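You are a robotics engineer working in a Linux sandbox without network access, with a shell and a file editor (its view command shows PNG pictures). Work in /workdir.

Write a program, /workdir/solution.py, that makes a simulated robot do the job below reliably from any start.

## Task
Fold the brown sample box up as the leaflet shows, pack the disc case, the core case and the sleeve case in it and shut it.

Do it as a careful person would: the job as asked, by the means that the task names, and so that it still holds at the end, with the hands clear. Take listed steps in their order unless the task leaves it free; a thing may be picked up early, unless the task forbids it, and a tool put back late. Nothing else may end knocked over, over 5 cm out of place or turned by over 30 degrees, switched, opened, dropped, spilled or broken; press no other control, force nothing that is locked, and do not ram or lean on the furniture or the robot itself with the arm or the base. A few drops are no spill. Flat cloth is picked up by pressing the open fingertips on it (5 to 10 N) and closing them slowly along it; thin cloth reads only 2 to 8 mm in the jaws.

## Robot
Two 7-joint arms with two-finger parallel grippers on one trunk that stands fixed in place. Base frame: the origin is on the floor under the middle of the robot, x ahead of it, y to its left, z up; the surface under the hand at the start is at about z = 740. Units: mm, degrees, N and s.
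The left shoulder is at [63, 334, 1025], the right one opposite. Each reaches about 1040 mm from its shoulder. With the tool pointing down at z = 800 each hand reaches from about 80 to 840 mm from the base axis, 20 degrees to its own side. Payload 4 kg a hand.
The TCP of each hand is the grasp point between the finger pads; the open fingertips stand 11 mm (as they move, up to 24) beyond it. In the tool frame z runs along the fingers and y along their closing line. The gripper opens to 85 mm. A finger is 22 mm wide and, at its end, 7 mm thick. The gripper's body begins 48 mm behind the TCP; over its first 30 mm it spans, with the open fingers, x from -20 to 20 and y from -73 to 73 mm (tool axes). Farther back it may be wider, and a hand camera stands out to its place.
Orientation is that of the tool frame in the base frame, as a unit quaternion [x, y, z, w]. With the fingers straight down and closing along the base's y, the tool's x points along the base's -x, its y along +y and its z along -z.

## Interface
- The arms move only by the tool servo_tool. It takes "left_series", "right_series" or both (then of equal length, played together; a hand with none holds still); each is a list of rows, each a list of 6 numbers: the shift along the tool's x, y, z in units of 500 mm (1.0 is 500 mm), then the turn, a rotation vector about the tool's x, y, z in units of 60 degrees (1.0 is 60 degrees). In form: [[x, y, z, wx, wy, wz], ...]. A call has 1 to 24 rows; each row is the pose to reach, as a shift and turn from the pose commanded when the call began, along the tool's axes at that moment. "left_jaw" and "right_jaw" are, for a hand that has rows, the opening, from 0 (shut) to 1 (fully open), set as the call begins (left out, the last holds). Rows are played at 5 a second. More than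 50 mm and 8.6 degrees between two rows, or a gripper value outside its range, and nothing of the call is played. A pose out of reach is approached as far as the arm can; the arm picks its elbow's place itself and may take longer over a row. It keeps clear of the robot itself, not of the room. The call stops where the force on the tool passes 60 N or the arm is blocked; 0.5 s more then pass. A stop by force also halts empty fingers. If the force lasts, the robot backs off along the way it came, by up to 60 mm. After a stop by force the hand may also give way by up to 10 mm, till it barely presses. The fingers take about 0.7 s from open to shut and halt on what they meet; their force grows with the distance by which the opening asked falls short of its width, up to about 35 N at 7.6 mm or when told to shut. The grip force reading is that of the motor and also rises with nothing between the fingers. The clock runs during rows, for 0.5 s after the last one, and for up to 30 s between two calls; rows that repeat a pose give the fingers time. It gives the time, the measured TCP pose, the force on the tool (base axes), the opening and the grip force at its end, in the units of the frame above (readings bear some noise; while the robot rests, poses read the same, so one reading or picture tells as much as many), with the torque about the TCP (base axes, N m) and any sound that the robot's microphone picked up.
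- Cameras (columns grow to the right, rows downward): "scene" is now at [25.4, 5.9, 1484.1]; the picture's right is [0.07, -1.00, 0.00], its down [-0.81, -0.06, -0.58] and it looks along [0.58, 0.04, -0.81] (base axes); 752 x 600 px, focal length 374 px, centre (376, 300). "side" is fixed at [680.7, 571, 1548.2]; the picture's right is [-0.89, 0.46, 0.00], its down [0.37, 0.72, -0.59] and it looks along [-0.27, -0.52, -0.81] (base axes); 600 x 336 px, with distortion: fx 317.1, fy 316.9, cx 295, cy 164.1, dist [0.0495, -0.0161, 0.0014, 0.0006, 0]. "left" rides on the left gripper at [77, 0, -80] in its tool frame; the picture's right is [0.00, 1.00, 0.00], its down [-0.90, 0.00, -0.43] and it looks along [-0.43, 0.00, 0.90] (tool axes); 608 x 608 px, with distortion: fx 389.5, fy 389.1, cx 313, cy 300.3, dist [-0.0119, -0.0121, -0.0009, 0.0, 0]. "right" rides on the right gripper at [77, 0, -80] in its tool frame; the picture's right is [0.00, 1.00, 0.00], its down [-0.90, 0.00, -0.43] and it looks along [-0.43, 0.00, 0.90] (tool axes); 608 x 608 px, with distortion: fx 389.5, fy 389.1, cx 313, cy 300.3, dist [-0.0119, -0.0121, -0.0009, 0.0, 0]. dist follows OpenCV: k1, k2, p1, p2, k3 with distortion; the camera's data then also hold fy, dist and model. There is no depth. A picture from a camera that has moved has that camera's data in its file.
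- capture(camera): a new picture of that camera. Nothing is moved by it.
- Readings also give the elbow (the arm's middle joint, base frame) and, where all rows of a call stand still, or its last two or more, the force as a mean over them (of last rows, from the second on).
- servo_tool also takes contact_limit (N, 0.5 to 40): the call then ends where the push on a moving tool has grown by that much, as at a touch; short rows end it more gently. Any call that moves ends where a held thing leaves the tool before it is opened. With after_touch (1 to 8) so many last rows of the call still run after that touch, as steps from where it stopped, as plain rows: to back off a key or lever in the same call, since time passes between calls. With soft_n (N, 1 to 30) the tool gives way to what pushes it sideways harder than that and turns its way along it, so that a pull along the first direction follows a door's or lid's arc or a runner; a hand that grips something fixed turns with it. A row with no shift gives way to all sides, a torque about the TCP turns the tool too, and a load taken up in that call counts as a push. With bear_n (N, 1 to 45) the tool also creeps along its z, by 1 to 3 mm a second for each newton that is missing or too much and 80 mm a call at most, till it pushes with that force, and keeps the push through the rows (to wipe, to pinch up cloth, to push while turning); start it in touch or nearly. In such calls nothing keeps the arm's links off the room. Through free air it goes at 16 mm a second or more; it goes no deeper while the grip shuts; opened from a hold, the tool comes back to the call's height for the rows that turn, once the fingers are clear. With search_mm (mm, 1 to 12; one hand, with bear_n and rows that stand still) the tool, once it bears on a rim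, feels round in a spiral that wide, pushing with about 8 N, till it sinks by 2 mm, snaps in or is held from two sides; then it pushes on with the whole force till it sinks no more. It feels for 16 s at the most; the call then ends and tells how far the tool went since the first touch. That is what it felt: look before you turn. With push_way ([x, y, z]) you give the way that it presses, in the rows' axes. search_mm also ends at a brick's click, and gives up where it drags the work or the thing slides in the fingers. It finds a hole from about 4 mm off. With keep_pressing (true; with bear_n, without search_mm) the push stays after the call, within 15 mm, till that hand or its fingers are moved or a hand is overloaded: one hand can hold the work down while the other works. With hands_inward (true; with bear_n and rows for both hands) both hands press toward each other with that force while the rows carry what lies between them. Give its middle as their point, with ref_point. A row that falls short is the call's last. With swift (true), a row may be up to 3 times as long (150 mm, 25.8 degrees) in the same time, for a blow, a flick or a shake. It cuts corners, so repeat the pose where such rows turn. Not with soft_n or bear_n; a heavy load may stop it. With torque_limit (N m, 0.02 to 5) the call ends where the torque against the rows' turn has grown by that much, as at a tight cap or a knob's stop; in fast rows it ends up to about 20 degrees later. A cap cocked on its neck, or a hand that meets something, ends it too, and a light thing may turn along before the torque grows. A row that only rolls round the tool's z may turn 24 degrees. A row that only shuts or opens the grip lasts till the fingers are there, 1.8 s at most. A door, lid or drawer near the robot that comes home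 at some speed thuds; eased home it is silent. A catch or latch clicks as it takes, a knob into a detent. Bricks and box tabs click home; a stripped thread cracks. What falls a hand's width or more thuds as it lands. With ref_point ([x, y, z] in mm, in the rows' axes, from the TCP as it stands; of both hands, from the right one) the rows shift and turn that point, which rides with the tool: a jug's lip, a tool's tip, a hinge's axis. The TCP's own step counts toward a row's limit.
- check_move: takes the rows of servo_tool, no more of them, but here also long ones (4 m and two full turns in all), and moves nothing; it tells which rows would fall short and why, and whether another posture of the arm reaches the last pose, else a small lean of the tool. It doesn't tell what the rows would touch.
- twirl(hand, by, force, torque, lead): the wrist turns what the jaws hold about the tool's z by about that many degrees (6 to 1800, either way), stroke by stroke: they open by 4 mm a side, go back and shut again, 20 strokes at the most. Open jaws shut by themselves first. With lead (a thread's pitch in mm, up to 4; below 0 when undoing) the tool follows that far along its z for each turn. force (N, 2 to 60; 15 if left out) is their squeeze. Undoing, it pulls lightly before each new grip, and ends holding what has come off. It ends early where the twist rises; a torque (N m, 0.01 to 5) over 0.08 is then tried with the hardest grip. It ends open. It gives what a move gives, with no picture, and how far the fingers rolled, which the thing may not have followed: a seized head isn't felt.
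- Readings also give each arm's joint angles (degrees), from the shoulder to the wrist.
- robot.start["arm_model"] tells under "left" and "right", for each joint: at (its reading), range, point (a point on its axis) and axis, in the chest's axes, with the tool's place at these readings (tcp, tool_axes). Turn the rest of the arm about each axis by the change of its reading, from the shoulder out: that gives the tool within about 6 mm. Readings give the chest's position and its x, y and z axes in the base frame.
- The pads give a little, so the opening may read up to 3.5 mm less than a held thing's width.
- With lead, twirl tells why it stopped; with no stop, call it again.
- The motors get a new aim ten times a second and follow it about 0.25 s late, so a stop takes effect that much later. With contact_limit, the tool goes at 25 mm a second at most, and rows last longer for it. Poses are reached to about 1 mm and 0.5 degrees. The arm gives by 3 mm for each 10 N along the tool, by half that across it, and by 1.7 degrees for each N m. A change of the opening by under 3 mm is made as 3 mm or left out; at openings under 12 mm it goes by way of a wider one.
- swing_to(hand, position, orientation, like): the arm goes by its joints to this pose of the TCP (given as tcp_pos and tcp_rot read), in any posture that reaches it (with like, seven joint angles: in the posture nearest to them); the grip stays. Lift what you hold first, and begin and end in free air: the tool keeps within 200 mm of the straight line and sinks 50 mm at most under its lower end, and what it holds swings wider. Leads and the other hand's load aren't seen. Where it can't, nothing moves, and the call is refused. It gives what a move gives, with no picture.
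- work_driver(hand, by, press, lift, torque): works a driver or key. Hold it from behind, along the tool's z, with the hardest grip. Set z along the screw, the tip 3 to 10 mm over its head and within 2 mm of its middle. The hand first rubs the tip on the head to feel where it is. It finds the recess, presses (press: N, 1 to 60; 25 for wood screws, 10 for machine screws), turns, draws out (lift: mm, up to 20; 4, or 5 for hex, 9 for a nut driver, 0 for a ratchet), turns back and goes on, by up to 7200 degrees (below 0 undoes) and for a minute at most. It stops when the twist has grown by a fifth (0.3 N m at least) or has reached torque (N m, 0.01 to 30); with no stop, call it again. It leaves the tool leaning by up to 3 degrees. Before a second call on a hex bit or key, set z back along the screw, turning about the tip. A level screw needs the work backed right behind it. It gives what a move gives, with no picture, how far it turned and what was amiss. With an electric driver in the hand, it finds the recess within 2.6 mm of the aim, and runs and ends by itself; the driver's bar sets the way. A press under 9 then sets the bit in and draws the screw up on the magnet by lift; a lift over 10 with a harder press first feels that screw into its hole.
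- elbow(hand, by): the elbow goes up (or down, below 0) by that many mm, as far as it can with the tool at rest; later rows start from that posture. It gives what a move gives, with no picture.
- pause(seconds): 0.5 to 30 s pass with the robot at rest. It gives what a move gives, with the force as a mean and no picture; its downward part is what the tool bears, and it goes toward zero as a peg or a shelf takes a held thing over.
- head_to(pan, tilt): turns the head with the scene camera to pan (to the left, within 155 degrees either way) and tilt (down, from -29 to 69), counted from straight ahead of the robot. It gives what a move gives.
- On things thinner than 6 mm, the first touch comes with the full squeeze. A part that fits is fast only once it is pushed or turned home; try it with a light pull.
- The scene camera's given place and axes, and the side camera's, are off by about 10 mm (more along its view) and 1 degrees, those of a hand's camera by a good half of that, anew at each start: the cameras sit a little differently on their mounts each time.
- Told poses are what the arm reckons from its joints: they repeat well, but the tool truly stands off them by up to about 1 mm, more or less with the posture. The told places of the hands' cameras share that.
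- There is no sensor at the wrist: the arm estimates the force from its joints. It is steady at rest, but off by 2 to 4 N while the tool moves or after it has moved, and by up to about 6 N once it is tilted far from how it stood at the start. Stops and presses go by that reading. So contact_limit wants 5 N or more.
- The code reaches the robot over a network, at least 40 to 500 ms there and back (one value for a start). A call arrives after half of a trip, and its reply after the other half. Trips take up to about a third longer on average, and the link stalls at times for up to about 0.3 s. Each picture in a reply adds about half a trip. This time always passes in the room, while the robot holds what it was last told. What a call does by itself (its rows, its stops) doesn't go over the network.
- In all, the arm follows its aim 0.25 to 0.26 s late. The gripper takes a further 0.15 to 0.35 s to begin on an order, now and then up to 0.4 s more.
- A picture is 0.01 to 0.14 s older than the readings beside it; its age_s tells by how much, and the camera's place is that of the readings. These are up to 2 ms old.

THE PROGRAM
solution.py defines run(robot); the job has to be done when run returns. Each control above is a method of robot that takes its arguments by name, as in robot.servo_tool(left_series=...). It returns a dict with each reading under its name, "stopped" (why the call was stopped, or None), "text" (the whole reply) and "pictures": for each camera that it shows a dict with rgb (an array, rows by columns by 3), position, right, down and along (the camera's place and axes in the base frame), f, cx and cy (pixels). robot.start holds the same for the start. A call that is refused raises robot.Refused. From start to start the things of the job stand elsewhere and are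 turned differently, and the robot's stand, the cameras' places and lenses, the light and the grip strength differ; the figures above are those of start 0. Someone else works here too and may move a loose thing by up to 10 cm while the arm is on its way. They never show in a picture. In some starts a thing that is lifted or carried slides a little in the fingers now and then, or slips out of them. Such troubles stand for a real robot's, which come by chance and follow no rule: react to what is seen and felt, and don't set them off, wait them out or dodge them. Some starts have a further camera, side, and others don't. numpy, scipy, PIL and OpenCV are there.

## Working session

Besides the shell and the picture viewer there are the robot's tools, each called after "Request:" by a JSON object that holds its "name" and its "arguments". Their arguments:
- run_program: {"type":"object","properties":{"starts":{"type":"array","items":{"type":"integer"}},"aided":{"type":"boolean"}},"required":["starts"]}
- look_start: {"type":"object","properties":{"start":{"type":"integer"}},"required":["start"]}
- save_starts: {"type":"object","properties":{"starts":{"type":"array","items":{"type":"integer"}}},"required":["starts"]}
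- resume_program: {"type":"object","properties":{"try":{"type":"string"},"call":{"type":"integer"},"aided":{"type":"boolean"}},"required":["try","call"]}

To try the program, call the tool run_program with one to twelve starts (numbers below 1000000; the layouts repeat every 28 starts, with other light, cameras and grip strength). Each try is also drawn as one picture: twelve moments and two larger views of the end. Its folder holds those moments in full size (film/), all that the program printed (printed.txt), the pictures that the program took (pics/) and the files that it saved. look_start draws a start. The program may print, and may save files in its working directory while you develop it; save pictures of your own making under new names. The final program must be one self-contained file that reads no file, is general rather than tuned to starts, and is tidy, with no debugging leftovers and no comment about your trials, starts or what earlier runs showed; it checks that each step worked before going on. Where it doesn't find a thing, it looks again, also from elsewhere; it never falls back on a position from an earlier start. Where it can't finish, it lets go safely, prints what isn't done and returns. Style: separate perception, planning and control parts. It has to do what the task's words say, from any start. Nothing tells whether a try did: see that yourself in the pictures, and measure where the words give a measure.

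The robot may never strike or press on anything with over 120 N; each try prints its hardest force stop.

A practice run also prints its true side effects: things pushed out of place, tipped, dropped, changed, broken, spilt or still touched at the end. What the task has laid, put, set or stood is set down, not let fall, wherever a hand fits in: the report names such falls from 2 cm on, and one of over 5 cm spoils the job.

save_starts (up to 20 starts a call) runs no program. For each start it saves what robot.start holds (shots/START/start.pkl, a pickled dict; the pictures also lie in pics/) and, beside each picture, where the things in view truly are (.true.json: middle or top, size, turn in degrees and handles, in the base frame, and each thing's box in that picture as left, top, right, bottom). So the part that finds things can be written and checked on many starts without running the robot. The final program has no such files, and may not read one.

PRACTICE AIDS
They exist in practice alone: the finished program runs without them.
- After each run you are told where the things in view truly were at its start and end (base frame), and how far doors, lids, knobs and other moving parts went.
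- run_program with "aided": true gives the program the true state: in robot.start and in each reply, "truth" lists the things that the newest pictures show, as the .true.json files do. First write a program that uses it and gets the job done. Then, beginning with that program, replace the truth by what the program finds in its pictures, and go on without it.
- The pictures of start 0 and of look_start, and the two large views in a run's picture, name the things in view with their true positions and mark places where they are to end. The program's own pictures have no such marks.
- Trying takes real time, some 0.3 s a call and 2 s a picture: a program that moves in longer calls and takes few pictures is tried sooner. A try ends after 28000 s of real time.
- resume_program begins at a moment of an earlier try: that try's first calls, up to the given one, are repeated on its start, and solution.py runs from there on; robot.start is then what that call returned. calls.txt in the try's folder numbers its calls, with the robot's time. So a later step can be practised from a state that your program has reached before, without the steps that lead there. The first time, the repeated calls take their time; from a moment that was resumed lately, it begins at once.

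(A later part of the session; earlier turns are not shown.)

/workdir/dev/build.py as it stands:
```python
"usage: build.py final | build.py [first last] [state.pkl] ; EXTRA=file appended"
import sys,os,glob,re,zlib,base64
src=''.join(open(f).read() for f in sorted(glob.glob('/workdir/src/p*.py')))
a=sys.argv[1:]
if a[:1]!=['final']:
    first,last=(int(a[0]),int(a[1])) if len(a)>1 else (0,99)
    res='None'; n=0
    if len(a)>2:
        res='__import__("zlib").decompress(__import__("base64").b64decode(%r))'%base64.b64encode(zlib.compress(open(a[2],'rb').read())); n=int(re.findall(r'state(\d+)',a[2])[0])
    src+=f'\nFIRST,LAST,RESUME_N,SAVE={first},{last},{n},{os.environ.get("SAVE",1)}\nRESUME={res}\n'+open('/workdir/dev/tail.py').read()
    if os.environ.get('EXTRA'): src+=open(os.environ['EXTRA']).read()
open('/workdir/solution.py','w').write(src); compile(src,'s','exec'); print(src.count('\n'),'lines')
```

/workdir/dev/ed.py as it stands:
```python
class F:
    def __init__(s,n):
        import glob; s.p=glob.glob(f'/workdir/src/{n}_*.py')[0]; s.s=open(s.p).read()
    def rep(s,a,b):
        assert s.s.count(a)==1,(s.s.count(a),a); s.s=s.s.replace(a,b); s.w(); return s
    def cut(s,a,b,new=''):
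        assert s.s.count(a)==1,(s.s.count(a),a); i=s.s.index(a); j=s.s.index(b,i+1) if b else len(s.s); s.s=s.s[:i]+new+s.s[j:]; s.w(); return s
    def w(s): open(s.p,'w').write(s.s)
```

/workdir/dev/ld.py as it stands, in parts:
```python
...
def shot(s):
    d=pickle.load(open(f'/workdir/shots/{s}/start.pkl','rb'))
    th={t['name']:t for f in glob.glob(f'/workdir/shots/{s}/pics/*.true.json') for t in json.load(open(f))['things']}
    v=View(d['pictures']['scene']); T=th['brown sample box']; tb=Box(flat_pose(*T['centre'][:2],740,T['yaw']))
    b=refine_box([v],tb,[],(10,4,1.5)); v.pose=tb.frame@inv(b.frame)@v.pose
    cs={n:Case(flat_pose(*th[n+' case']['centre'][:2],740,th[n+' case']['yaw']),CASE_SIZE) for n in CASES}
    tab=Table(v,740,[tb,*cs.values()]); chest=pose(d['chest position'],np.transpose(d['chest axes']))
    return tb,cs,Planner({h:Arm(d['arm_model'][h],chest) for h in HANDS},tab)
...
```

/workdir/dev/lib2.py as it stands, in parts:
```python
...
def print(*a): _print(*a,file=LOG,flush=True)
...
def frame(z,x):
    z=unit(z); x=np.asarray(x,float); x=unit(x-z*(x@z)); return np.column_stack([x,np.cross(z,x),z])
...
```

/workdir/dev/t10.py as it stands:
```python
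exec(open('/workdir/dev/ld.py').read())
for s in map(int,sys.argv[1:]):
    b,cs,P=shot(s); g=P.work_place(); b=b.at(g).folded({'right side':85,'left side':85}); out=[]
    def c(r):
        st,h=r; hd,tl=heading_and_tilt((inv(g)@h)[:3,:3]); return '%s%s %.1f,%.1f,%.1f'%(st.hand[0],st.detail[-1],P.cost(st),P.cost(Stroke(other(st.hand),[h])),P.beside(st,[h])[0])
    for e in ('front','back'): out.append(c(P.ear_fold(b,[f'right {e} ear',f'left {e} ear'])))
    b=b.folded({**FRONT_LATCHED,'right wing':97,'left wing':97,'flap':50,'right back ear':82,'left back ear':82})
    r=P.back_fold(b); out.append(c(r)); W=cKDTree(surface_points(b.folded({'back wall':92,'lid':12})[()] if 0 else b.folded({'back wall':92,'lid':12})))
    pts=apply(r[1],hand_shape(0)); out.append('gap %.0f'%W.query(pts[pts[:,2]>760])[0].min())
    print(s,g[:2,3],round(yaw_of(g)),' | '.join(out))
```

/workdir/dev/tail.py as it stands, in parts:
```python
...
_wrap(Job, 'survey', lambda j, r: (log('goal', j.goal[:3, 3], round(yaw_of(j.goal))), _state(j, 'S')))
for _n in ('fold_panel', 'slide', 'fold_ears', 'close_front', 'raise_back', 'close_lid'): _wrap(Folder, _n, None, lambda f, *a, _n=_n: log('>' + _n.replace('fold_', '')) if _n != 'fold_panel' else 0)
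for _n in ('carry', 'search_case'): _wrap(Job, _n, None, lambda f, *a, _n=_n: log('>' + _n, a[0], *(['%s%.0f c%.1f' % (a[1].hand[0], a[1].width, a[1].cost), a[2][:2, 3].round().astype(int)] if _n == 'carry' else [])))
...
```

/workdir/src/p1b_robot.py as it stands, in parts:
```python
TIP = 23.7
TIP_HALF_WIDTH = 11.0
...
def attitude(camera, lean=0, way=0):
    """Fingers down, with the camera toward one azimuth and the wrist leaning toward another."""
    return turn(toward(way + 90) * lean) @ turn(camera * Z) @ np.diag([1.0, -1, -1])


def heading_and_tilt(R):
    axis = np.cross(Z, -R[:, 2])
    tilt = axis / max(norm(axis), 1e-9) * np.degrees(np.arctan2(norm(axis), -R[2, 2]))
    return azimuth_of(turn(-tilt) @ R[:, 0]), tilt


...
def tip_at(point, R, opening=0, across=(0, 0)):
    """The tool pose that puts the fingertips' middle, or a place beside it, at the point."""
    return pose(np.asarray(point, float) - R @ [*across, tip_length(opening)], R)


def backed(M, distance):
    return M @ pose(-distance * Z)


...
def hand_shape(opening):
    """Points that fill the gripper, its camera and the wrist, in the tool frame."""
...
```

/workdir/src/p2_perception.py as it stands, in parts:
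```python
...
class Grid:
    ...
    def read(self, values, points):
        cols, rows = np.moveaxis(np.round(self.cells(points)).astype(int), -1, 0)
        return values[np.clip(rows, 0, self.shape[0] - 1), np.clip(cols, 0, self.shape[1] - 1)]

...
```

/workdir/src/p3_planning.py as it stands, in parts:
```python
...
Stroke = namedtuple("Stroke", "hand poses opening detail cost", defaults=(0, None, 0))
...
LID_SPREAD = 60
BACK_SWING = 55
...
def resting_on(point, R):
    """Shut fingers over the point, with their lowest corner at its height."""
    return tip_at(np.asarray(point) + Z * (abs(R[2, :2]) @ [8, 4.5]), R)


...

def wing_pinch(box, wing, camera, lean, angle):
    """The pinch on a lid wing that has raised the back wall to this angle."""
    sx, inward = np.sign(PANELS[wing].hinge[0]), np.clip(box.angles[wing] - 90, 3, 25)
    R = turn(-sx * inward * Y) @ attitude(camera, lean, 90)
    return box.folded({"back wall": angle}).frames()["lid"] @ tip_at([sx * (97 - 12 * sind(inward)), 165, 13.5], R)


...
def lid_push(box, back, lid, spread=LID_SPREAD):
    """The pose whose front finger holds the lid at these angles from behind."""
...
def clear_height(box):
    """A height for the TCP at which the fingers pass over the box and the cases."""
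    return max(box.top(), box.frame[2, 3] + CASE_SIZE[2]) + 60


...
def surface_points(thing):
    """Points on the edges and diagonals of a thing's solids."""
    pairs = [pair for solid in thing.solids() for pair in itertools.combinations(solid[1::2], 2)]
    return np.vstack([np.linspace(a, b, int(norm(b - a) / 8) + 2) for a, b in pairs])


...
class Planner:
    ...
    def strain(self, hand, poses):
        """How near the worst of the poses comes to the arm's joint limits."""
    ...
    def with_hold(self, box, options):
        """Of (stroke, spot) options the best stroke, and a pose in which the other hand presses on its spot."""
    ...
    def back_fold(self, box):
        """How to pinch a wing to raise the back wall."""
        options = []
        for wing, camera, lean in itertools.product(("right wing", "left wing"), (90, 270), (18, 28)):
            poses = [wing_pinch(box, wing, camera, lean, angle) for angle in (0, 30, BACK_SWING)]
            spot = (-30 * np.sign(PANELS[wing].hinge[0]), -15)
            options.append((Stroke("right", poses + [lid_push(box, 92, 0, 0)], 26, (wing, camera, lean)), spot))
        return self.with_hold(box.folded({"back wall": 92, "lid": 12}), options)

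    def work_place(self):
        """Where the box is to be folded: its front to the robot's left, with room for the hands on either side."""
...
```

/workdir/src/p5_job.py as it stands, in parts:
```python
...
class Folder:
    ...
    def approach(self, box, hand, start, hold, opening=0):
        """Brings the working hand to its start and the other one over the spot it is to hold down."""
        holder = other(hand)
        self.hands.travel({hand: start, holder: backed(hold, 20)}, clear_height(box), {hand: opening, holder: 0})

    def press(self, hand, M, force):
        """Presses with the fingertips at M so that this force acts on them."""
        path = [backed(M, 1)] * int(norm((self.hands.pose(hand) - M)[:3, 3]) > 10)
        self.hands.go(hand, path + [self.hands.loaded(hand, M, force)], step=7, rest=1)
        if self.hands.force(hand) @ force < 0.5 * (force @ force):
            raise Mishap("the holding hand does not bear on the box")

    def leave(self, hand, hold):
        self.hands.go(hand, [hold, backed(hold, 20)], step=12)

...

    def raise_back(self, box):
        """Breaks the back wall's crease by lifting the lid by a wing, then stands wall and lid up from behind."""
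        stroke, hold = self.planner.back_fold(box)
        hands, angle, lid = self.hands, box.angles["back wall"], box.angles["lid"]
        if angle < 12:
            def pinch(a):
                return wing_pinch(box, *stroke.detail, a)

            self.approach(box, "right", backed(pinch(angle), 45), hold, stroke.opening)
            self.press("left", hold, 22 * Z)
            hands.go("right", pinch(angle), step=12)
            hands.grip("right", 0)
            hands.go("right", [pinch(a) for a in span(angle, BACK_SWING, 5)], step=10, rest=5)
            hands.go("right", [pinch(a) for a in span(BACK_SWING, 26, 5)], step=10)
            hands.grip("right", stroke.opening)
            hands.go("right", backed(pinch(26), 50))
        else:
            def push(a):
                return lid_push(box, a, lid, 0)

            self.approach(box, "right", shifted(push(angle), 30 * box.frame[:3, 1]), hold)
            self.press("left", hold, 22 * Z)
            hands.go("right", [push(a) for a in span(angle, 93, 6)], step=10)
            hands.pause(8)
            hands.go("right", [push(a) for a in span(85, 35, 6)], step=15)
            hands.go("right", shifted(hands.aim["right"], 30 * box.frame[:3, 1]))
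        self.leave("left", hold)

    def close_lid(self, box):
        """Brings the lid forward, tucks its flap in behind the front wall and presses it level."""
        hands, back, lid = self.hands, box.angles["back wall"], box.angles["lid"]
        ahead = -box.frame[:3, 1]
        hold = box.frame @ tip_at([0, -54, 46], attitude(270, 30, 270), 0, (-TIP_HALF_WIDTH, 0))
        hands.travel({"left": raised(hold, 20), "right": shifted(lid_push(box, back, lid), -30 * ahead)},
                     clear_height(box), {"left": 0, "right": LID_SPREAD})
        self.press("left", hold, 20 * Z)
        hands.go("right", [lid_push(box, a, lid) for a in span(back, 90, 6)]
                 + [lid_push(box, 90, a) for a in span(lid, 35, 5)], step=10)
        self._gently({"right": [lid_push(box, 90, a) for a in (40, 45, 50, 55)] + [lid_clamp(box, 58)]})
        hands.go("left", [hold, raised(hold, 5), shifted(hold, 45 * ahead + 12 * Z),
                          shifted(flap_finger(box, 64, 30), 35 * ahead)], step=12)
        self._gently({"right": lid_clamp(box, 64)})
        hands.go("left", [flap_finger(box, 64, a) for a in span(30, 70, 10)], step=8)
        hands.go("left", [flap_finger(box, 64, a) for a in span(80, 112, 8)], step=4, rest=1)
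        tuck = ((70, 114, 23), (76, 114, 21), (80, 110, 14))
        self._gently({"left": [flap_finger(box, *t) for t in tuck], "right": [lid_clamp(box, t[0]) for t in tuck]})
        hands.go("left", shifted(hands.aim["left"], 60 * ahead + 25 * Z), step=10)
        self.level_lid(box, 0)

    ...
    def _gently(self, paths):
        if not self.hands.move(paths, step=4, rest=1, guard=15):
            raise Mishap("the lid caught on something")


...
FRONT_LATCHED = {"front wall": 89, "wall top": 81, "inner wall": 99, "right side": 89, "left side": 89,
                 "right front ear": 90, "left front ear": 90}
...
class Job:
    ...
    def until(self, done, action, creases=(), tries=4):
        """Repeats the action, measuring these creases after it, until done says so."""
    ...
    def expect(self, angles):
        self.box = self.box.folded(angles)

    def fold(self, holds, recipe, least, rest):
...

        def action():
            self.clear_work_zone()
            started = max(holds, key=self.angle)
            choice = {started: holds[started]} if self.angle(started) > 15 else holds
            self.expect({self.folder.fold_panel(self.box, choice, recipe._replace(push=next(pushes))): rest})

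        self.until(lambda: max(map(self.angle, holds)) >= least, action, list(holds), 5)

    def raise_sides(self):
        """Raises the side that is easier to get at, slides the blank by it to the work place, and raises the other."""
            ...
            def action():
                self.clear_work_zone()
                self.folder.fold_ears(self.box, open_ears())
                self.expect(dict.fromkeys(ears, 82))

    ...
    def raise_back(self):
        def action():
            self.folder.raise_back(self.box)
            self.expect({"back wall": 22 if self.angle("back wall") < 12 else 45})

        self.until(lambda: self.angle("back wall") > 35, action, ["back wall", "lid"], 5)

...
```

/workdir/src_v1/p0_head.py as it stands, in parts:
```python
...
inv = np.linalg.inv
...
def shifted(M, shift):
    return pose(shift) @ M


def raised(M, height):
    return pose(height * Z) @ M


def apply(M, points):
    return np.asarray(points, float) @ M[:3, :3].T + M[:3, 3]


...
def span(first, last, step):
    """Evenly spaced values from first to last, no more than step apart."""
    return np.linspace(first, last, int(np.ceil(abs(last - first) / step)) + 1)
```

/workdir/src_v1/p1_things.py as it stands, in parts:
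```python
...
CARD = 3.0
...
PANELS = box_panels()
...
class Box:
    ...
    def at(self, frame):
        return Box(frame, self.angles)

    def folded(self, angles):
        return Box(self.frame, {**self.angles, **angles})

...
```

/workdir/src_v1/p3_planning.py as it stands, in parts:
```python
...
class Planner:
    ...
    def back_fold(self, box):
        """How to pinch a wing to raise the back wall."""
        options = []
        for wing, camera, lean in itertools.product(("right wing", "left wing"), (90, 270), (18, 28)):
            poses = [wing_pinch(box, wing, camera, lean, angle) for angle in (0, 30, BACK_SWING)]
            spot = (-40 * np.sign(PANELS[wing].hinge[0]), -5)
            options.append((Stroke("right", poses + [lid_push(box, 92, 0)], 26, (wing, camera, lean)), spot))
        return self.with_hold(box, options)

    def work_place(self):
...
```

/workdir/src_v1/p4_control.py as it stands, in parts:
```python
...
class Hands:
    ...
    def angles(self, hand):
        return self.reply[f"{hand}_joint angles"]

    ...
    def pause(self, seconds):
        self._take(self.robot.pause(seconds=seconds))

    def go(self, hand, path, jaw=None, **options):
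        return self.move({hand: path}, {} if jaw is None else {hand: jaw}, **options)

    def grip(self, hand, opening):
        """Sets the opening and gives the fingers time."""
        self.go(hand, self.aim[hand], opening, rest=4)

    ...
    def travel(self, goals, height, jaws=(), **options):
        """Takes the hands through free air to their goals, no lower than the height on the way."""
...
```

```bash
cd /workdir && cat > dev/t11.py <<'E'
exec(open('/workdir/dev/ld.py').read())
b,cs,P=shot(21); g=P.work_place(); b=b.at(g).folded({**FRONT_LATCHED,'right wing':97,'left wing':97,'flap':50,'right back ear':82,'left back ear':82})
st,h=P.back_fold(b); print(st.detail,heading_and_tilt((inv(g)@h)[:3,:3]),apply(inv(g)@h,TIP*Z))
for lid in (12,0):
  S=surface_points(b.folded({'back wall':92,'lid':lid})); S=S[S[:,2]>750]; pts=apply(h,hand_shape(0)); d,i=cKDTree(S).query(pts); k=d.argmin(); print(d[k],apply(inv(g),pts[k]),hand_shape(0)[k])
for spot in ((0,-15),(30,-15),(0,-25),(40,-25)):
  res=[]
  S=surface_points(b.folded({'back wall':92,'lid':12})); S=cKDTree(S[S[:,2]>750])
  for lean in (14,28):
    for way in range(0,360,45):
      for off in (0,90,180,270):
        M=g@resting_on([*spot,CARD],attitude(way+off,lean,way)); res.append((round(S.query(apply(M,hand_shape(0)))[0].min()),lean,way,(way+off)%360,round(P.strain('left',[M]),1)))
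  print(spot,sorted(res)[::-1][:7])
E
python3 dev/t11.py
```

```text
('left wing', 90, 28) (np.float64(179.99999999999997), array([28., -0.,  0.])) [ 30.  -15.    5.1]
4.376135619481623 [ 47.  -64.   33.4] [-17.  -30.  -24.3]
4.376135619481623 [ 47.  -64.   33.4] [-17.  -30.  -24.3]
(0, -15) [(11, 14, 270, 270, np.float64(0.1)), (7, 14, 270, 90, 0), (5, 28, 270, 180, 0), (5, 28, 270, 0, np.float64(3.1)), (5, 14, 315, 315, np.float64(3.9)), (5, 14, 225, 225, 0), (4, 28, 270, 270, np.float64(0.0))]
(30, -15) [(11, 14, 270, 270, np.float64(0.1)), (5, 14, 225, 225, 0), (4, 28, 270, 180, 0), (4, 28, 270, 0, np.float64(2.8)), (4, 14, 315, 315, np.float64(4.5)), (4, 14, 315, 225, 0), (4, 14, 315, 135, 0)]
(0, -25) [(8, 14, 90, 90, 0), (7, 14, 180, 270, np.float64(0.1)), (7, 14, 0, 270, np.float64(0.3)), (6, 28, 180, 270, np.float64(0.1)), (6, 28, 90, 270, np.float64(0.5)), (6, 28, 90, 90, 0), (6, 28, 0, 270, np.float64(0.5))]
(40, -25) [(6, 14, 270, 270, np.float64(0.1)), (6, 14, 270, 90, 0), (5, 14, 225, 225, 0), (5, 14, 180, 270, np.float64(0.2)), (4, 28, 90, 270, np.float64(0.6)), (4, 28, 90, 90, 0), (4, 28, 90, 0, np.float64(0.3))]
```

```bash
cd /workdir && python3 - <<'E'
exec(open('/workdir/dev/ed.py').read())
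f=F('p3')
f.rep('''            spot = (-30 * np.sign(PANELS[wing].hinge[0]), -15)
            options.append((Stroke("right", poses + [lid_push(box, 92, 0, 0)], 26, (wing, camera, lean)), spot))
        return self.with_hold(box.folded({"back wall": 92, "lid": 12}), options)
''','''            spot = (-40 * np.sign(PANELS[wing].hinge[0]), -5)
            options.append((Stroke("right", poses, 26, (wing, camera, lean)), spot))
        return self.with_hold(box.folded({"back wall": BACK_SWING}), options)
''')
f.rep('''def wing_pinch(''','''def front_hold(box):
    """Shut fingers on top of the closed front wall, leaning away from the lid."""
    return box.frame @ tip_at([0, -54, 46], attitude(270, 30, 270), 0, (-TIP_HALF_WIDTH, 0))


def wing_pinch(''')
f=F('p5')
f.cut("    def raise_back(self, box):","        self._gently({\"right\": [lid_push(box, 90, a) for a in (40",'''    def break_back(self, box):
        """Breaks the back wall's crease by lifting the lid by a wing, so that a finger fits under the lid."""
        stroke, hold = self.planner.back_fold(box)
        hands, angle = self.hands, box.angles["back wall"]

        def pinch(a):
            return wing_pinch(box, *stroke.detail, a)

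        self.approach(box, "right", backed(pinch(angle), 45), hold, stroke.opening)
        self.press("left", hold, 22 * Z)
        hands.go("right", pinch(angle), step=12)
        hands.grip("right", 0)
        hands.go("right", [pinch(a) for a in span(angle, BACK_SWING, 5)], step=10, rest=5)
        hands.go("right", [pinch(a) for a in span(BACK_SWING, 26, 5)], step=10)
        hands.grip("right", stroke.opening)
        hands.go("right", backed(pinch(26), 50))
        self.leave("left", hold)

    def _stand_lid_up(self, box, spread):
        """The left hand holds the front wall down while the right one pushes the back wall upright by the lid."""
        back, lid = box.angles["back wall"], box.angles["lid"]
        path = [lid_push(box, a, lid, spread) for a in span(back, 91, 6)]
        self.hands.travel({"left": raised(front_hold(box), 20), "right": shifted(path[0], 30 * box.frame[:3, 1])},
                          clear_height(box), {"left": 0, "right": spread})
        self.press("left", front_hold(box), 20 * Z)
        self.hands.go("right", path, step=10)

    def raise_back(self, box):
        """Holds the back wall upright till its crease has set, and lets it back."""
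        hands = self.hands
        self._stand_lid_up(box, 0)
        hands.pause(8)
        hands.go("right", [lid_push(box, a, box.angles["lid"], 0) for a in span(85, 35, 6)], step=15)
        hands.go("right", shifted(hands.aim["right"], 30 * box.frame[:3, 1]))
        self.leave("left", front_hold(box))

    def close_lid(self, box):
        """Brings the lid forward, tucks its flap in behind the front wall and presses it level."""
        hands, hold, ahead = self.hands, front_hold(box), -box.frame[:3, 1]
        self._stand_lid_up(box, LID_SPREAD)
        hands.go("right", [lid_push(box, 90, a) for a in span(box.angles["lid"], 35, 5)], step=10)
''')
f.cut('''        def action():
            self.folder.raise_back(self.box)''','''        self.until(lambda: self.angle("back wall") > 35''','''        def action():
            if self.angle("back wall") < 12:
                self.folder.break_back(self.box)
                self.expect({"back wall": 20})
            else:
                self.folder.raise_back(self.box)
                self.expect({"back wall": 42})

''')
f.rep('''self.until(lambda: self.angle("back wall") > 35, action''','''self.until(lambda: self.angle("back wall") > 30, action''')
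s=open('dev/tail.py').read()
s=s.replace("'close_front', 'raise_back',","'close_front', 'raise_back',")
open('dev/tail.py','w').write(s)
E
python3 dev/t10.py 6 16 21; python3 dev/build.py
```

```text
6 [365.  95.] 176 l11 0.6,0.0,0.9 | r0 0.5,0.0,0.5 | r18 0.1,0.1,0.6 | gap 2
16 [365.  45.] 180 l0 1.4,0.1,0.3 | r0 0.3,0.0,0.5 | r28 0.0,0.0,0.0 | gap 2
21 [430.  55.] 180 l0 0.0,0.0,0.5 | r0 0.1,0.0,0.5 | r28 0.0,0.0,0.1 | gap 2
1802 lines
```

Request:
{"name": "run_program", "arguments": {"starts": [1,2,4,5,6,7,8,9], "aided": true}}

```text
start 1: the program ran to its end; ended at 655 s after 261 calls; force stops 0; side effects: none; picture: runs/047_start1/film.png
truly, at the start (base frame, mm): brown sample box middle [428.0, -18.0, 741.0], turned -81.0 degrees; disc case middle [665.0, 195.0, 750.0], turned 33.0 degrees; brown sample box inside top [430.0, -18.0, 743.0], turned -81.0 degrees; core case middle [500.0, 371.0, 750.0], turned 167.0 degrees; sleeve case middle [469.0, -322.0, 750.0], turned 177.0 degrees; brown sample box right back ear middle [528.0, -125.0, 741.0], turned to 0.0 degrees (shut 90.0, open 0.0); brown sample box right side middle [448.0, -139.0, 741.0], turned to 0.0 degrees (shut 90.0, open 0.0); brown sample box right lid wing middle [606.0, -102.0, 741.0], turned to 0.0 degrees (shut 90.0, open 0.0); brown sample box right front ear middle [365.0, -152.0, 741.0], turned to 0.0 degrees (shut 90.0, open 0.0); brown sample box back wall middle [509.0, -5.0, 741.0], turned to -0.0 degrees (shut 90.0, open 0.0); brown sample box lid middle [585.0, 8.0, 741.0], turned to -0.0 degrees (shut 90.0, open 0.0); brown sample box front wall middle [347.0, -32.0, 741.0], turned to -0.0 degrees (shut 90.0, open 0.0); brown sample box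 left side middle [408.0, 102.0, 741.0], turned to 0.0 degrees (shut 90.0, open 0.0); brown sample box left back ear middle [489.0, 115.0, 741.0], turned to 0.0 degrees (shut 90.0, open 0.0); brown sample box wall top middle [323.0, -35.0, 741.0], turned to -0.0 degrees (shut 90.0, open 0.0); brown sample box lid flap middle [657.0, 20.0, 741.0], turned to 0.0 degrees (shut 90.0, open 0.0)
truly, at the end (base frame, mm): brown sample box middle [469.0, 57.0, 741.0], turned 180.0 degrees; disc case middle [531.0, 52.0, 753.0], turned -1.0 degrees; brown sample box inside top [469.0, 56.0, 743.0], turned 180.0 degrees; core case middle [475.0, 54.0, 753.0], turned 179.0 degrees; sleeve case middle [415.0, 56.0, 753.0], turned 179.0 degrees
truly, parts that move: brown sample box right back ear turns from 90 (shut) to 0 (open) degrees: 0 at the start, -28 to 157.8 on the way, 89.3 at the end; brown sample box right side turns from 90 (shut) to 0 (open) degrees: 0 at the start, 0 to 146.4 on the way, 88.6 at the end; brown sample box right lid wing turns from 90 (shut) to 0 (open) degrees: 0 at the start, 0 to 172 on the way, 97.3 at the end; brown sample box right front ear turns from 90 (shut) to 0 (open) degrees: 0 at the start, -28 to 155.3 on the way, 89.5 at the end; brown sample box back wall turns from 90 (shut) to 0 (open) degrees: -0 at the start, -0.3 to 90.6 on the way, 87.1 at the end; brown sample box lid turns from 90 (shut) to 0 (open) degrees: -0 at the start, -0.4 to 94.2 on the way, 94.2 at the end; brown sample box front wall turns from 90 (shut) to 0 (open) degrees: -0 at the start, -0.1 to 90.7 on the way, 89.3 at the end; brown sample box left side turns from 90 (shut) to 0 (open) degrees: 0 at the start, 0 to 142.5 on the way, 89.3 at the end
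The box is folded, packed and shut.

start 2: the program ran to its end; ended at 868 s after 341 calls; force stops 0; side effects: none; picture: runs/047_start2/film.png
truly, at the start (base frame, mm): brown sample box middle [457.0, -13.0, 741.0], turned -60.0 degrees; disc case middle [325.0, 316.0, 750.0], turned -46.0 degrees; brown sample box inside top [459.0, -12.0, 743.0], turned -60.0 degrees; core case middle [490.0, 244.0, 750.0], turned 148.0 degrees; sleeve case middle [486.0, -241.0, 750.0], turned -131.0 degrees; brown sample box left lid wing middle [542.0, 165.0, 741.0], turned to 0.0 degrees (shut 90.0, open 0.0); brown sample box left back ear middle [468.0, 133.0, 741.0], turned to 0.0 degrees (shut 90.0, open 0.0); brown sample box right front ear middle [445.0, -161.0, 741.0], turned to -0.0 degrees (shut 90.0, open 0.0); brown sample box left side middle [397.0, 93.0, 741.0], turned to 0.0 degrees (shut 90.0, open 0.0); brown sample box right side middle [518.0, -119.0, 741.0], turned to 0.0 degrees (shut 90.0, open 0.0); brown sample box front wall middle [386.0, -54.0, 741.0], turned to -0.0 degrees (shut 90.0, open 0.0); brown sample box wall top middle [365.0, -66.0, 741.0], turned to -0.0 degrees (shut 90.0, open 0.0); brown sample box inner wall middle [345.0, -77.0, 741.0], turned to 0.0 degrees (shut 90.0, open 0.0); brown sample box lid middle [596.0, 66.0, 741.0], turned to -0.0 degrees (shut 90.0, open 0.0); brown sample box back wall middle [529.0, 28.0, 741.0], turned to -0.0 degrees (shut 90.0, open 0.0); brown sample box lid flap middle [659.0, 102.0, 741.0], turned to 0.0 degrees (shut 90.0, open 0.0)
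truly, at the end (base frame, mm): brown sample box middle [432.0, 53.0, 741.0], turned -180.0 degrees; disc case middle [488.0, 47.0, 753.0], turned 1.0 degrees; brown sample box inside top [432.0, 51.0, 743.0], turned -180.0 degrees; core case middle [433.0, 47.0, 753.0], turned 180.0 degrees; sleeve case middle [378.0, 46.0, 753.0], turned 179.0 degrees
truly, parts that move: brown sample box left lid wing turns from 90 (shut) to 0 (open) degrees: 0 at the start, 0 to 172 on the way, 95.7 at the end; brown sample box left back ear turns from 90 (shut) to 0 (open) degrees: 0 at the start, -19.9 to 157.9 on the way, 89.4 at the end; brown sample box right front ear turns from 90 (shut) to 0 (open) degrees: -0 at the start, -25.2 to 157 on the way, 89.5 at the end; brown sample box left side turns from 90 (shut) to 0 (open) degrees: 0 at the start, 0 to 143 on the way, 89.3 at the end; brown sample box right side turns from 90 (shut) to 0 (open) degrees: 0 at the start, 0 to 144.9 on the way, 88.3 at the end; brown sample box front wall turns from 90 (shut) to 0 (open) degrees: -0 at the start, -0.1 to 90.6 on the way, 89.4 at the end; brown sample box wall top turns from 90 (shut) to 0 (open) degrees: -0 at the start, -0 to 89.6 on the way, 77.1 at the end; brown sample box inner wall turns from 90 (shut) to 0 (open) degrees: 0 at the start, 0 to 136.3 on the way, 101.7 at the end
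The box is folded, packed and shut.

start 4: the program ran to its end; ended at 565 s after 241 calls; force stops 0; side effects: none; picture: runs/047_start4/film.png
truly, at the start (base frame, mm): brown sample box middle [445.0, -46.0, 741.0], turned 19.0 degrees; disc case middle [323.0, 283.0, 750.0], turned -57.0 degrees; brown sample box inside top [445.0, -45.0, 743.0], turned 19.0 degrees; core case middle [548.0, 286.0, 750.0], turned 43.0 degrees; sleeve case middle [500.0, -374.0, 750.0], turned -140.0 degrees; brown sample box inner wall middle [487.0, -169.0, 741.0], turned to 0.0 degrees (shut 90.0, open 0.0); brown sample box wall top middle [479.0, -147.0, 741.0], turned to -0.0 degrees (shut 90.0, open 0.0); brown sample box front wall middle [472.0, -124.0, 741.0], turned to -0.0 degrees (shut 90.0, open 0.0); brown sample box right lid wing middle [499.0, 143.0, 741.0], turned to 0.0 degrees (shut 90.0, open 0.0); brown sample box left front ear middle [357.0, -165.0, 741.0], turned to -0.0 degrees (shut 90.0, open 0.0); brown sample box lid flap middle [371.0, 173.0, 741.0], turned to 0.0 degrees (shut 90.0, open 0.0); brown sample box right front ear middle [588.0, -86.0, 741.0], turned to -0.0 degrees (shut 90.0, open 0.0); brown sample box lid middle [394.0, 105.0, 741.0], turned to -0.0 degrees (shut 90.0, open 0.0); brown sample box right back ear middle [534.0, 70.0, 741.0], turned to 0.0 degrees (shut 90.0, open 0.0); brown sample box left side middle [330.0, -85.0, 741.0], turned to 0.0 degrees (shut 90.0, open 0.0); brown sample box back wall middle [419.0, 32.0, 741.0], turned to -0.0 degrees (shut 90.0, open 0.0)
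truly, at the end (base frame, mm): brown sample box middle [430.0, 63.0, 741.0], turned -180.0 degrees; disc case middle [486.0, 59.0, 753.0], turned -180.0 degrees; brown sample box inside top [430.0, 61.0, 743.0], turned -180.0 degrees; core case middle [429.0, 58.0, 753.0], turned 0.0 degrees; sleeve case middle [375.0, 58.0, 753.0], turned -180.0 degrees
truly, parts that move: brown sample box inner wall turns from 90 (shut) to 0 (open) degrees: 0 at the start, 0 to 132.3 on the way, 100.1 at the end; brown sample box wall top turns from 90 (shut) to 0 (open) degrees: -0 at the start, -0 to 87.5 on the way, 78.7 at the end; brown sample box front wall turns from 90 (shut) to 0 (open) degrees: -0 at the start, -0.1 to 90.7 on the way, 89.4 at the end; brown sample box right lid wing turns from 90 (shut) to 0 (open) degrees: 0 at the start, 0 to 172 on the way, 97.6 at the end; brown sample box left front ear turns from 90 (shut) to 0 (open) degrees: -0 at the start, -22.7 to 155.1 on the way, 89.5 at the end; brown sample box lid flap turns from 90 (shut) to 0 (open) degrees: 0 at the start, 0 to 115.7 on the way, 88.9 at the end; brown sample box right front ear turns from 90 (shut) to 0 (open) degrees: -0 at the start, -24 to 155.4 on the way, 89.5 at the end; brown sample box lid turns from 90 (shut) to 0 (open) degrees: -0 at the start, -0 to 91.4 on the way, 91.4 at the end
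The box is folded, packed and shut.

start 5: the program ran to its end; ended at 205 s after 140 calls; force stops 0; side effects: none; picture: runs/047_start5/film.png
truly, at the start (base frame, mm): brown sample box middle [525.0, -67.0, 741.0], turned 108.0 degrees; disc case middle [463.0, 170.0, 750.0], turned -53.0 degrees; brown sample box inside top [524.0, -67.0, 743.0], turned 108.0 degrees; core case middle [558.0, 272.0, 750.0], turned -78.0 degrees; sleeve case middle [490.0, -305.0, 750.0], turned -168.0 degrees; brown sample box left back ear middle [485.0, -208.0, 741.0], turned to 0.0 degrees (shut 90.0, open 0.0); brown sample box left side middle [563.0, -183.0, 741.0], turned to 0.0 degrees (shut 90.0, open 0.0); brown sample box left lid wing middle [406.0, -223.0, 741.0], turned to 0.0 degrees (shut 90.0, open 0.0); brown sample box back wall middle [447.0, -92.0, 741.0], turned to -0.0 degrees (shut 90.0, open 0.0); brown sample box left front ear middle [643.0, -156.0, 741.0], turned to -0.0 degrees (shut 90.0, open 0.0); brown sample box lid middle [374.0, -116.0, 741.0], turned to 0.0 degrees (shut 90.0, open 0.0); brown sample box right front ear middle [567.0, 75.0, 741.0], turned to 0.0 degrees (shut 90.0, open 0.0); brown sample box right side middle [487.0, 50.0, 741.0], turned to 0.0 degrees (shut 90.0, open 0.0); brown sample box front wall middle [603.0, -41.0, 741.0], turned to -0.0 degrees (shut 90.0, open 0.0); brown sample box wall top middle [626.0, -34.0, 741.0], turned to -0.0 degrees (shut 90.0, open 0.0); brown sample box lid flap middle [305.0, -138.0, 741.0], turned to 0.0 degrees (shut 90.0, open 0.0)
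truly, at the end (base frame, mm): brown sample box middle [525.0, -67.0, 741.0], turned 108.0 degrees; disc case middle [429.0, 305.0, 750.0], turned -53.0 degrees; brown sample box inside top [524.0, -67.0, 743.0], turned 108.0 degrees; core case middle [558.0, 272.0, 750.0], turned -78.0 degrees; sleeve case middle [490.0, -305.0, 750.0], turned -168.0 degrees
truly, parts that move: brown sample box left back ear turns from 90 (shut) to 0 (open) degrees: 0 at the start, 0 to 0 on the way, 0 at the end; brown sample box left side turns from 90 (shut) to 0 (open) degrees: 0 at the start, 0 to 0 on the way, 0 at the end; brown sample box left lid wing turns from 90 (shut) to 0 (open) degrees: 0 at the start, 0 to 0 on the way, 0 at the end; brown sample box back wall turns from 90 (shut) to 0 (open) degrees: -0 at the start, -0 to -0 on the way, -0 at the end; brown sample box left front ear turns from 90 (shut) to 0 (open) degrees: -0 at the start, -0 to -0 on the way, -0 at the end; brown sample box lid turns from 90 (shut) to 0 (open) degrees: 0 at the start, 0 to 0 on the way, 0 at the end; brown sample box right front ear turns from 90 (shut) to 0 (open) degrees: 0 at the start, 0 to 0 on the way, 0 at the end; brown sample box right side turns from 90 (shut) to 0 (open) degrees: 0 at the start, 0 to 0 on the way, 0 at the end
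Stopped, because the core case could not be made out. Not done: raising the sides; folding the ears in; closing the front wall; creasing the wings and the flap; raising the back wall; packing the disc case; packing the core case; packing the sleeve case; shutting the lid.

start 6: the program ran to its end; ended at 679 s after 286 calls; force stops 0; side effects: none; picture: runs/047_start6/film.png
truly, at the start (base frame, mm): brown sample box middle [348.0, 76.0, 741.0], turned -14.0 degrees; disc case middle [456.0, 408.0, 750.0], turned 172.0 degrees; brown sample box inside top [349.0, 78.0, 743.0], turned -14.0 degrees; core case middle [285.0, 386.0, 750.0], turned -11.0 degrees; sleeve case middle [279.0, -160.0, 750.0], turned -61.0 degrees; brown sample box front wall middle [329.0, -4.0, 741.0], turned to -0.0 degrees (shut 90.0, open 0.0); brown sample box wall top middle [323.0, -27.0, 741.0], turned to -0.0 degrees (shut 90.0, open 0.0); brown sample box right side middle [467.0, 47.0, 741.0], turned to 0.0 degrees (shut 90.0, open 0.0); brown sample box right front ear middle [447.0, -35.0, 741.0], turned to -0.0 degrees (shut 90.0, open 0.0); brown sample box inner wall middle [317.0, -50.0, 741.0], turned to 0.0 degrees (shut 90.0, open 0.0); brown sample box back wall middle [368.0, 156.0, 741.0], turned to -0.0 degrees (shut 90.0, open 0.0); brown sample box right back ear middle [486.0, 126.0, 741.0], turned to 0.0 degrees (shut 90.0, open 0.0); brown sample box left side middle [230.0, 105.0, 741.0], turned to 0.0 degrees (shut 90.0, open 0.0); brown sample box left front ear middle [210.0, 23.0, 741.0], turned to -0.0 degrees (shut 90.0, open 0.0); brown sample box left back ear middle [249.0, 184.0, 741.0], turned to 0.0 degrees (shut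 90.0, open 0.0); brown sample box lid middle [386.0, 231.0, 741.0], turned to -0.0 degrees (shut 90.0, open 0.0)
truly, at the end (base frame, mm): brown sample box middle [387.0, 74.0, 741.0], turned 168.0 degrees; disc case middle [439.0, 58.0, 753.0], turned 168.0 degrees; brown sample box inside top [387.0, 72.0, 743.0], turned 168.0 degrees; core case middle [385.0, 69.0, 753.0], turned -12.0 degrees; sleeve case middle [332.0, 79.0, 753.0], turned -12.0 degrees
truly, parts that move: brown sample box front wall turns from 90 (shut) to 0 (open) degrees: -0 at the start, -8.4 to 90.6 on the way, 89.5 at the end; brown sample box wall top turns from 90 (shut) to 0 (open) degrees: -0 at the start, -0 to 86.8 on the way, 76.7 at the end; brown sample box right side turns from 90 (shut) to 0 (open) degrees: 0 at the start, 0 to 144.6 on the way, 89.5 at the end; brown sample box right front ear turns from 90 (shut) to 0 (open) degrees: -0 at the start, -24.4 to 157.2 on the way, 89.5 at the end; brown sample box inner wall turns from 90 (shut) to 0 (open) degrees: 0 at the start, 0 to 138.1 on the way, 102 at the end; brown sample box back wall turns from 90 (shut) to 0 (open) degrees: -0 at the start, -0.3 to 90.6 on the way, 87.1 at the end; brown sample box right back ear turns from 90 (shut) to 0 (open) degrees: 0 at the start, -24.4 to 159.2 on the way, 89.6 at the end; brown sample box left side turns from 90 (shut) to 0 (open) degrees: 0 at the start, 0 to 144.9 on the way, 89.5 at the end
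The box is folded, packed and shut.

start 7: the program ran to its end; ended at 614 s after 264 calls; force stops 0; side effects: none; picture: runs/047_start7/film.png
truly, at the start (base frame, mm): brown sample box middle [574.0, -38.0, 741.0], turned -31.0 degrees; disc case middle [378.0, 293.0, 750.0], turned -108.0 degrees; brown sample box inside top [575.0, -37.0, 743.0], turned -31.0 degrees; core case middle [630.0, 333.0, 750.0], turned -145.0 degrees; sleeve case middle [381.0, -139.0, 750.0], turned 35.0 degrees; brown sample box front wall middle [532.0, -109.0, 741.0], turned to -0.0 degrees (shut 90.0, open 0.0); brown sample box wall top middle [520.0, -129.0, 741.0], turned to -0.0 degrees (shut 90.0, open 0.0); brown sample box inner wall middle [508.0, -150.0, 741.0], turned to 0.0 degrees (shut 90.0, open 0.0); brown sample box right front ear middle [637.0, -172.0, 741.0], turned to -0.0 degrees (shut 90.0, open 0.0); brown sample box left front ear middle [427.0, -48.0, 741.0], turned to -0.0 degrees (shut 90.0, open 0.0); brown sample box right side middle [680.0, -100.0, 741.0], turned to 0.0 degrees (shut 90.0, open 0.0); brown sample box left side middle [469.0, 24.0, 741.0], turned to 0.0 degrees (shut 90.0, open 0.0); brown sample box back wall middle [616.0, 33.0, 741.0], turned to -0.0 degrees (shut 90.0, open 0.0); brown sample box left lid wing middle [561.0, 158.0, 741.0], turned to 0.0 degrees (shut 90.0, open 0.0); brown sample box right back ear middle [721.0, -30.0, 741.0], turned to 0.0 degrees (shut 90.0, open 0.0); brown sample box left back ear middle [511.0, 94.0, 741.0], turned to 0.0 degrees (shut 90.0, open 0.0)
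truly, at the end (base frame, mm): brown sample box middle [466.0, 42.0, 741.0], turned -172.0 degrees; disc case middle [520.0, 45.0, 753.0], turned -172.0 degrees; brown sample box inside top [467.0, 41.0, 743.0], turned -172.0 degrees; core case middle [467.0, 38.0, 753.0], turned -172.0 degrees; sleeve case middle [412.0, 31.0, 753.0], turned 8.0 degrees
truly, parts that move: brown sample box front wall turns from 90 (shut) to 0 (open) degrees: -0 at the start, -0.1 to 90.6 on the way, 89.5 at the end; brown sample box wall top turns from 90 (shut) to 0 (open) degrees: -0 at the start, -0 to 87.5 on the way, 76.7 at the end; brown sample box inner wall turns from 90 (shut) to 0 (open) degrees: 0 at the start, 0 to 132.2 on the way, 102.1 at the end; brown sample box right front ear turns from 90 (shut) to 0 (open) degrees: -0 at the start, -24.5 to 155.8 on the way, 89.5 at the end; brown sample box left front ear turns from 90 (shut) to 0 (open) degrees: -0 at the start, -17.3 to 168.8 on the way, 89.5 at the end; brown sample box right side turns from 90 (shut) to 0 (open) degrees: 0 at the start, 0 to 144.7 on the way, 89.2 at the end; brown sample box left side turns from 90 (shut) to 0 (open) degrees: 0 at the start, 0 to 142 on the way, 89.2 at the end; brown sample box back wall turns from 90 (shut) to 0 (open) degrees: -0 at the start, -0.4 to 90.6 on the way, 87 at the end
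The box is folded, packed and shut.

start 8: the program ran to its end; ended at 725 s after 309 calls; force stops 0; side effects: none; picture: runs/047_start8/film.png
truly, at the start (base frame, mm): brown sample box middle [439.0, -11.0, 741.0], turned -112.0 degrees; disc case middle [414.0, 205.0, 750.0], turned -142.0 degrees; brown sample box inside top [441.0, -12.0, 743.0], turned -112.0 degrees; core case middle [747.0, 169.0, 750.0], turned 98.0 degrees; sleeve case middle [467.0, -248.0, 750.0], turned 66.0 degrees; brown sample box right lid wing middle [547.0, -176.0, 741.0], turned to 0.0 degrees (shut 90.0, open 0.0); brown sample box right back ear middle [469.0, -155.0, 741.0], turned to 0.0 degrees (shut 90.0, open 0.0); brown sample box right side middle [393.0, -124.0, 741.0], turned to 0.0 degrees (shut 90.0, open 0.0); brown sample box lid middle [587.0, -72.0, 741.0], turned to -0.0 degrees (shut 90.0, open 0.0); brown sample box back wall middle [516.0, -42.0, 741.0], turned to -0.0 degrees (shut 90.0, open 0.0); brown sample box lid flap middle [654.0, -99.0, 741.0], turned to 0.0 degrees (shut 90.0, open 0.0); brown sample box right front ear middle [316.0, -93.0, 741.0], turned to -0.0 degrees (shut 90.0, open 0.0); brown sample box left front ear middle [408.0, 133.0, 741.0], turned to -0.0 degrees (shut 90.0, open 0.0); brown sample box front wall middle [363.0, 20.0, 741.0], turned to -0.0 degrees (shut 90.0, open 0.0); brown sample box left lid wing middle [632.0, 31.0, 741.0], turned to 0.0 degrees (shut 90.0, open 0.0); brown sample box left side middle [486.0, 102.0, 741.0], turned to 0.0 degrees (shut 90.0, open 0.0)
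truly, at the end (base frame, mm): brown sample box middle [475.0, 59.0, 741.0], turned 179.0 degrees; disc case middle [531.0, 51.0, 753.0], turned 179.0 degrees; brown sample box inside top [475.0, 57.0, 743.0], turned 179.0 degrees; core case middle [477.0, 51.0, 753.0], turned -1.0 degrees; sleeve case middle [420.0, 52.0, 753.0], turned -1.0 degrees
truly, parts that move: brown sample box right lid wing turns from 90 (shut) to 0 (open) degrees: 0 at the start, 0 to 172 on the way, 93.8 at the end; brown sample box right back ear turns from 90 (shut) to 0 (open) degrees: 0 at the start, -24 to 157.2 on the way, 89.2 at the end; brown sample box right side turns from 90 (shut) to 0 (open) degrees: 0 at the start, 0 to 144.5 on the way, 88.4 at the end; brown sample box lid turns from 90 (shut) to 0 (open) degrees: -0 at the start, -0 to 92.8 on the way, 92.8 at the end; brown sample box back wall turns from 90 (shut) to 0 (open) degrees: -0 at the start, -0.3 to 90.6 on the way, 86.9 at the end; brown sample box lid flap turns from 90 (shut) to 0 (open) degrees: 0 at the start, 0 to 114.7 on the way, 86.5 at the end; brown sample box right front ear turns from 90 (shut) to 0 (open) degrees: -0 at the start, -24.1 to 156.8 on the way, 89.5 at the end; brown sample box left front ear turns from 90 (shut) to 0 (open) degrees: -0 at the start, -24 to 156.2 on the way, 89.5 at the end
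The box is folded, packed and shut.

start 9: the program ran to its end; ended at 669 s after 268 calls; force stops 0; side effects: none; picture: runs/047_start9/film.png
truly, at the start (base frame, mm): brown sample box middle [380.0, 91.0, 741.0], turned 16.0 degrees; disc case middle [594.0, 401.0, 750.0], turned -85.0 degrees; brown sample box inside top [380.0, 92.0, 743.0], turned 16.0 degrees; core case middle [586.0, 303.0, 750.0], turned 92.0 degrees; sleeve case middle [295.0, -181.0, 750.0], turned -115.0 degrees; brown sample box inner wall middle [417.0, -34.0, 741.0], turned to 0.0 degrees (shut 90.0, open 0.0); brown sample box wall top middle [410.0, -11.0, 741.0], turned to -0.0 degrees (shut 90.0, open 0.0); brown sample box front wall middle [403.0, 12.0, 741.0], turned to -0.0 degrees (shut 90.0, open 0.0); brown sample box right front ear middle [521.0, 45.0, 741.0], turned to -0.0 degrees (shut 90.0, open 0.0); brown sample box left front ear middle [287.0, -24.0, 741.0], turned to -0.0 degrees (shut 90.0, open 0.0); brown sample box right lid wing middle [442.0, 278.0, 741.0], turned to 0.0 degrees (shut 90.0, open 0.0); brown sample box right side middle [497.0, 125.0, 741.0], turned to 0.0 degrees (shut 90.0, open 0.0); brown sample box lid flap middle [314.0, 313.0, 741.0], turned to 0.0 degrees (shut 90.0, open 0.0); brown sample box left side middle [263.0, 56.0, 741.0], turned to 0.0 degrees (shut 90.0, open 0.0); leaflet middle [776.0, -3.0, 873.0], turned -92.0 degrees; brown sample box lid middle [335.0, 243.0, 741.0], turned to -0.0 degrees (shut 90.0, open 0.0)
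truly, at the end (base frame, mm): brown sample box middle [432.0, 49.0, 741.0], turned 180.0 degrees; disc case middle [490.0, 43.0, 753.0], turned 180.0 degrees; brown sample box inside top [432.0, 47.0, 743.0], turned 180.0 degrees; core case middle [435.0, 44.0, 753.0], turned 0.0 degrees; sleeve case middle [378.0, 43.0, 753.0], turned 0.0 degrees
truly, parts that move: brown sample box inner wall turns from 90 (shut) to 0 (open) degrees: 0 at the start, 0 to 134 on the way, 100.3 at the end; brown sample box wall top turns from 90 (shut) to 0 (open) degrees: -0 at the start, -0 to 87 on the way, 78.5 at the end; brown sample box front wall turns from 90 (shut) to 0 (open) degrees: -0 at the start, -0.1 to 90.7 on the way, 89.4 at the end; brown sample box right front ear turns from 90 (shut) to 0 (open) degrees: -0 at the start, -21.6 to 156.4 on the way, 89.5 at the end; brown sample box left front ear turns from 90 (shut) to 0 (open) degrees: -0 at the start, -13.2 to 158.5 on the way, 89.5 at the end; brown sample box right lid wing turns from 90 (shut) to 0 (open) degrees: 0 at the start, 0 to 172 on the way, 97.5 at the end; brown sample box right side turns from 90 (shut) to 0 (open) degrees: 0 at the start, 0 to 143.6 on the way, 89.2 at the end; brown sample box lid flap turns from 90 (shut) to 0 (open) degrees: 0 at the start, 0 to 97.9 on the way, 85.4 at the end
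The box is folded, packed and shut.
```

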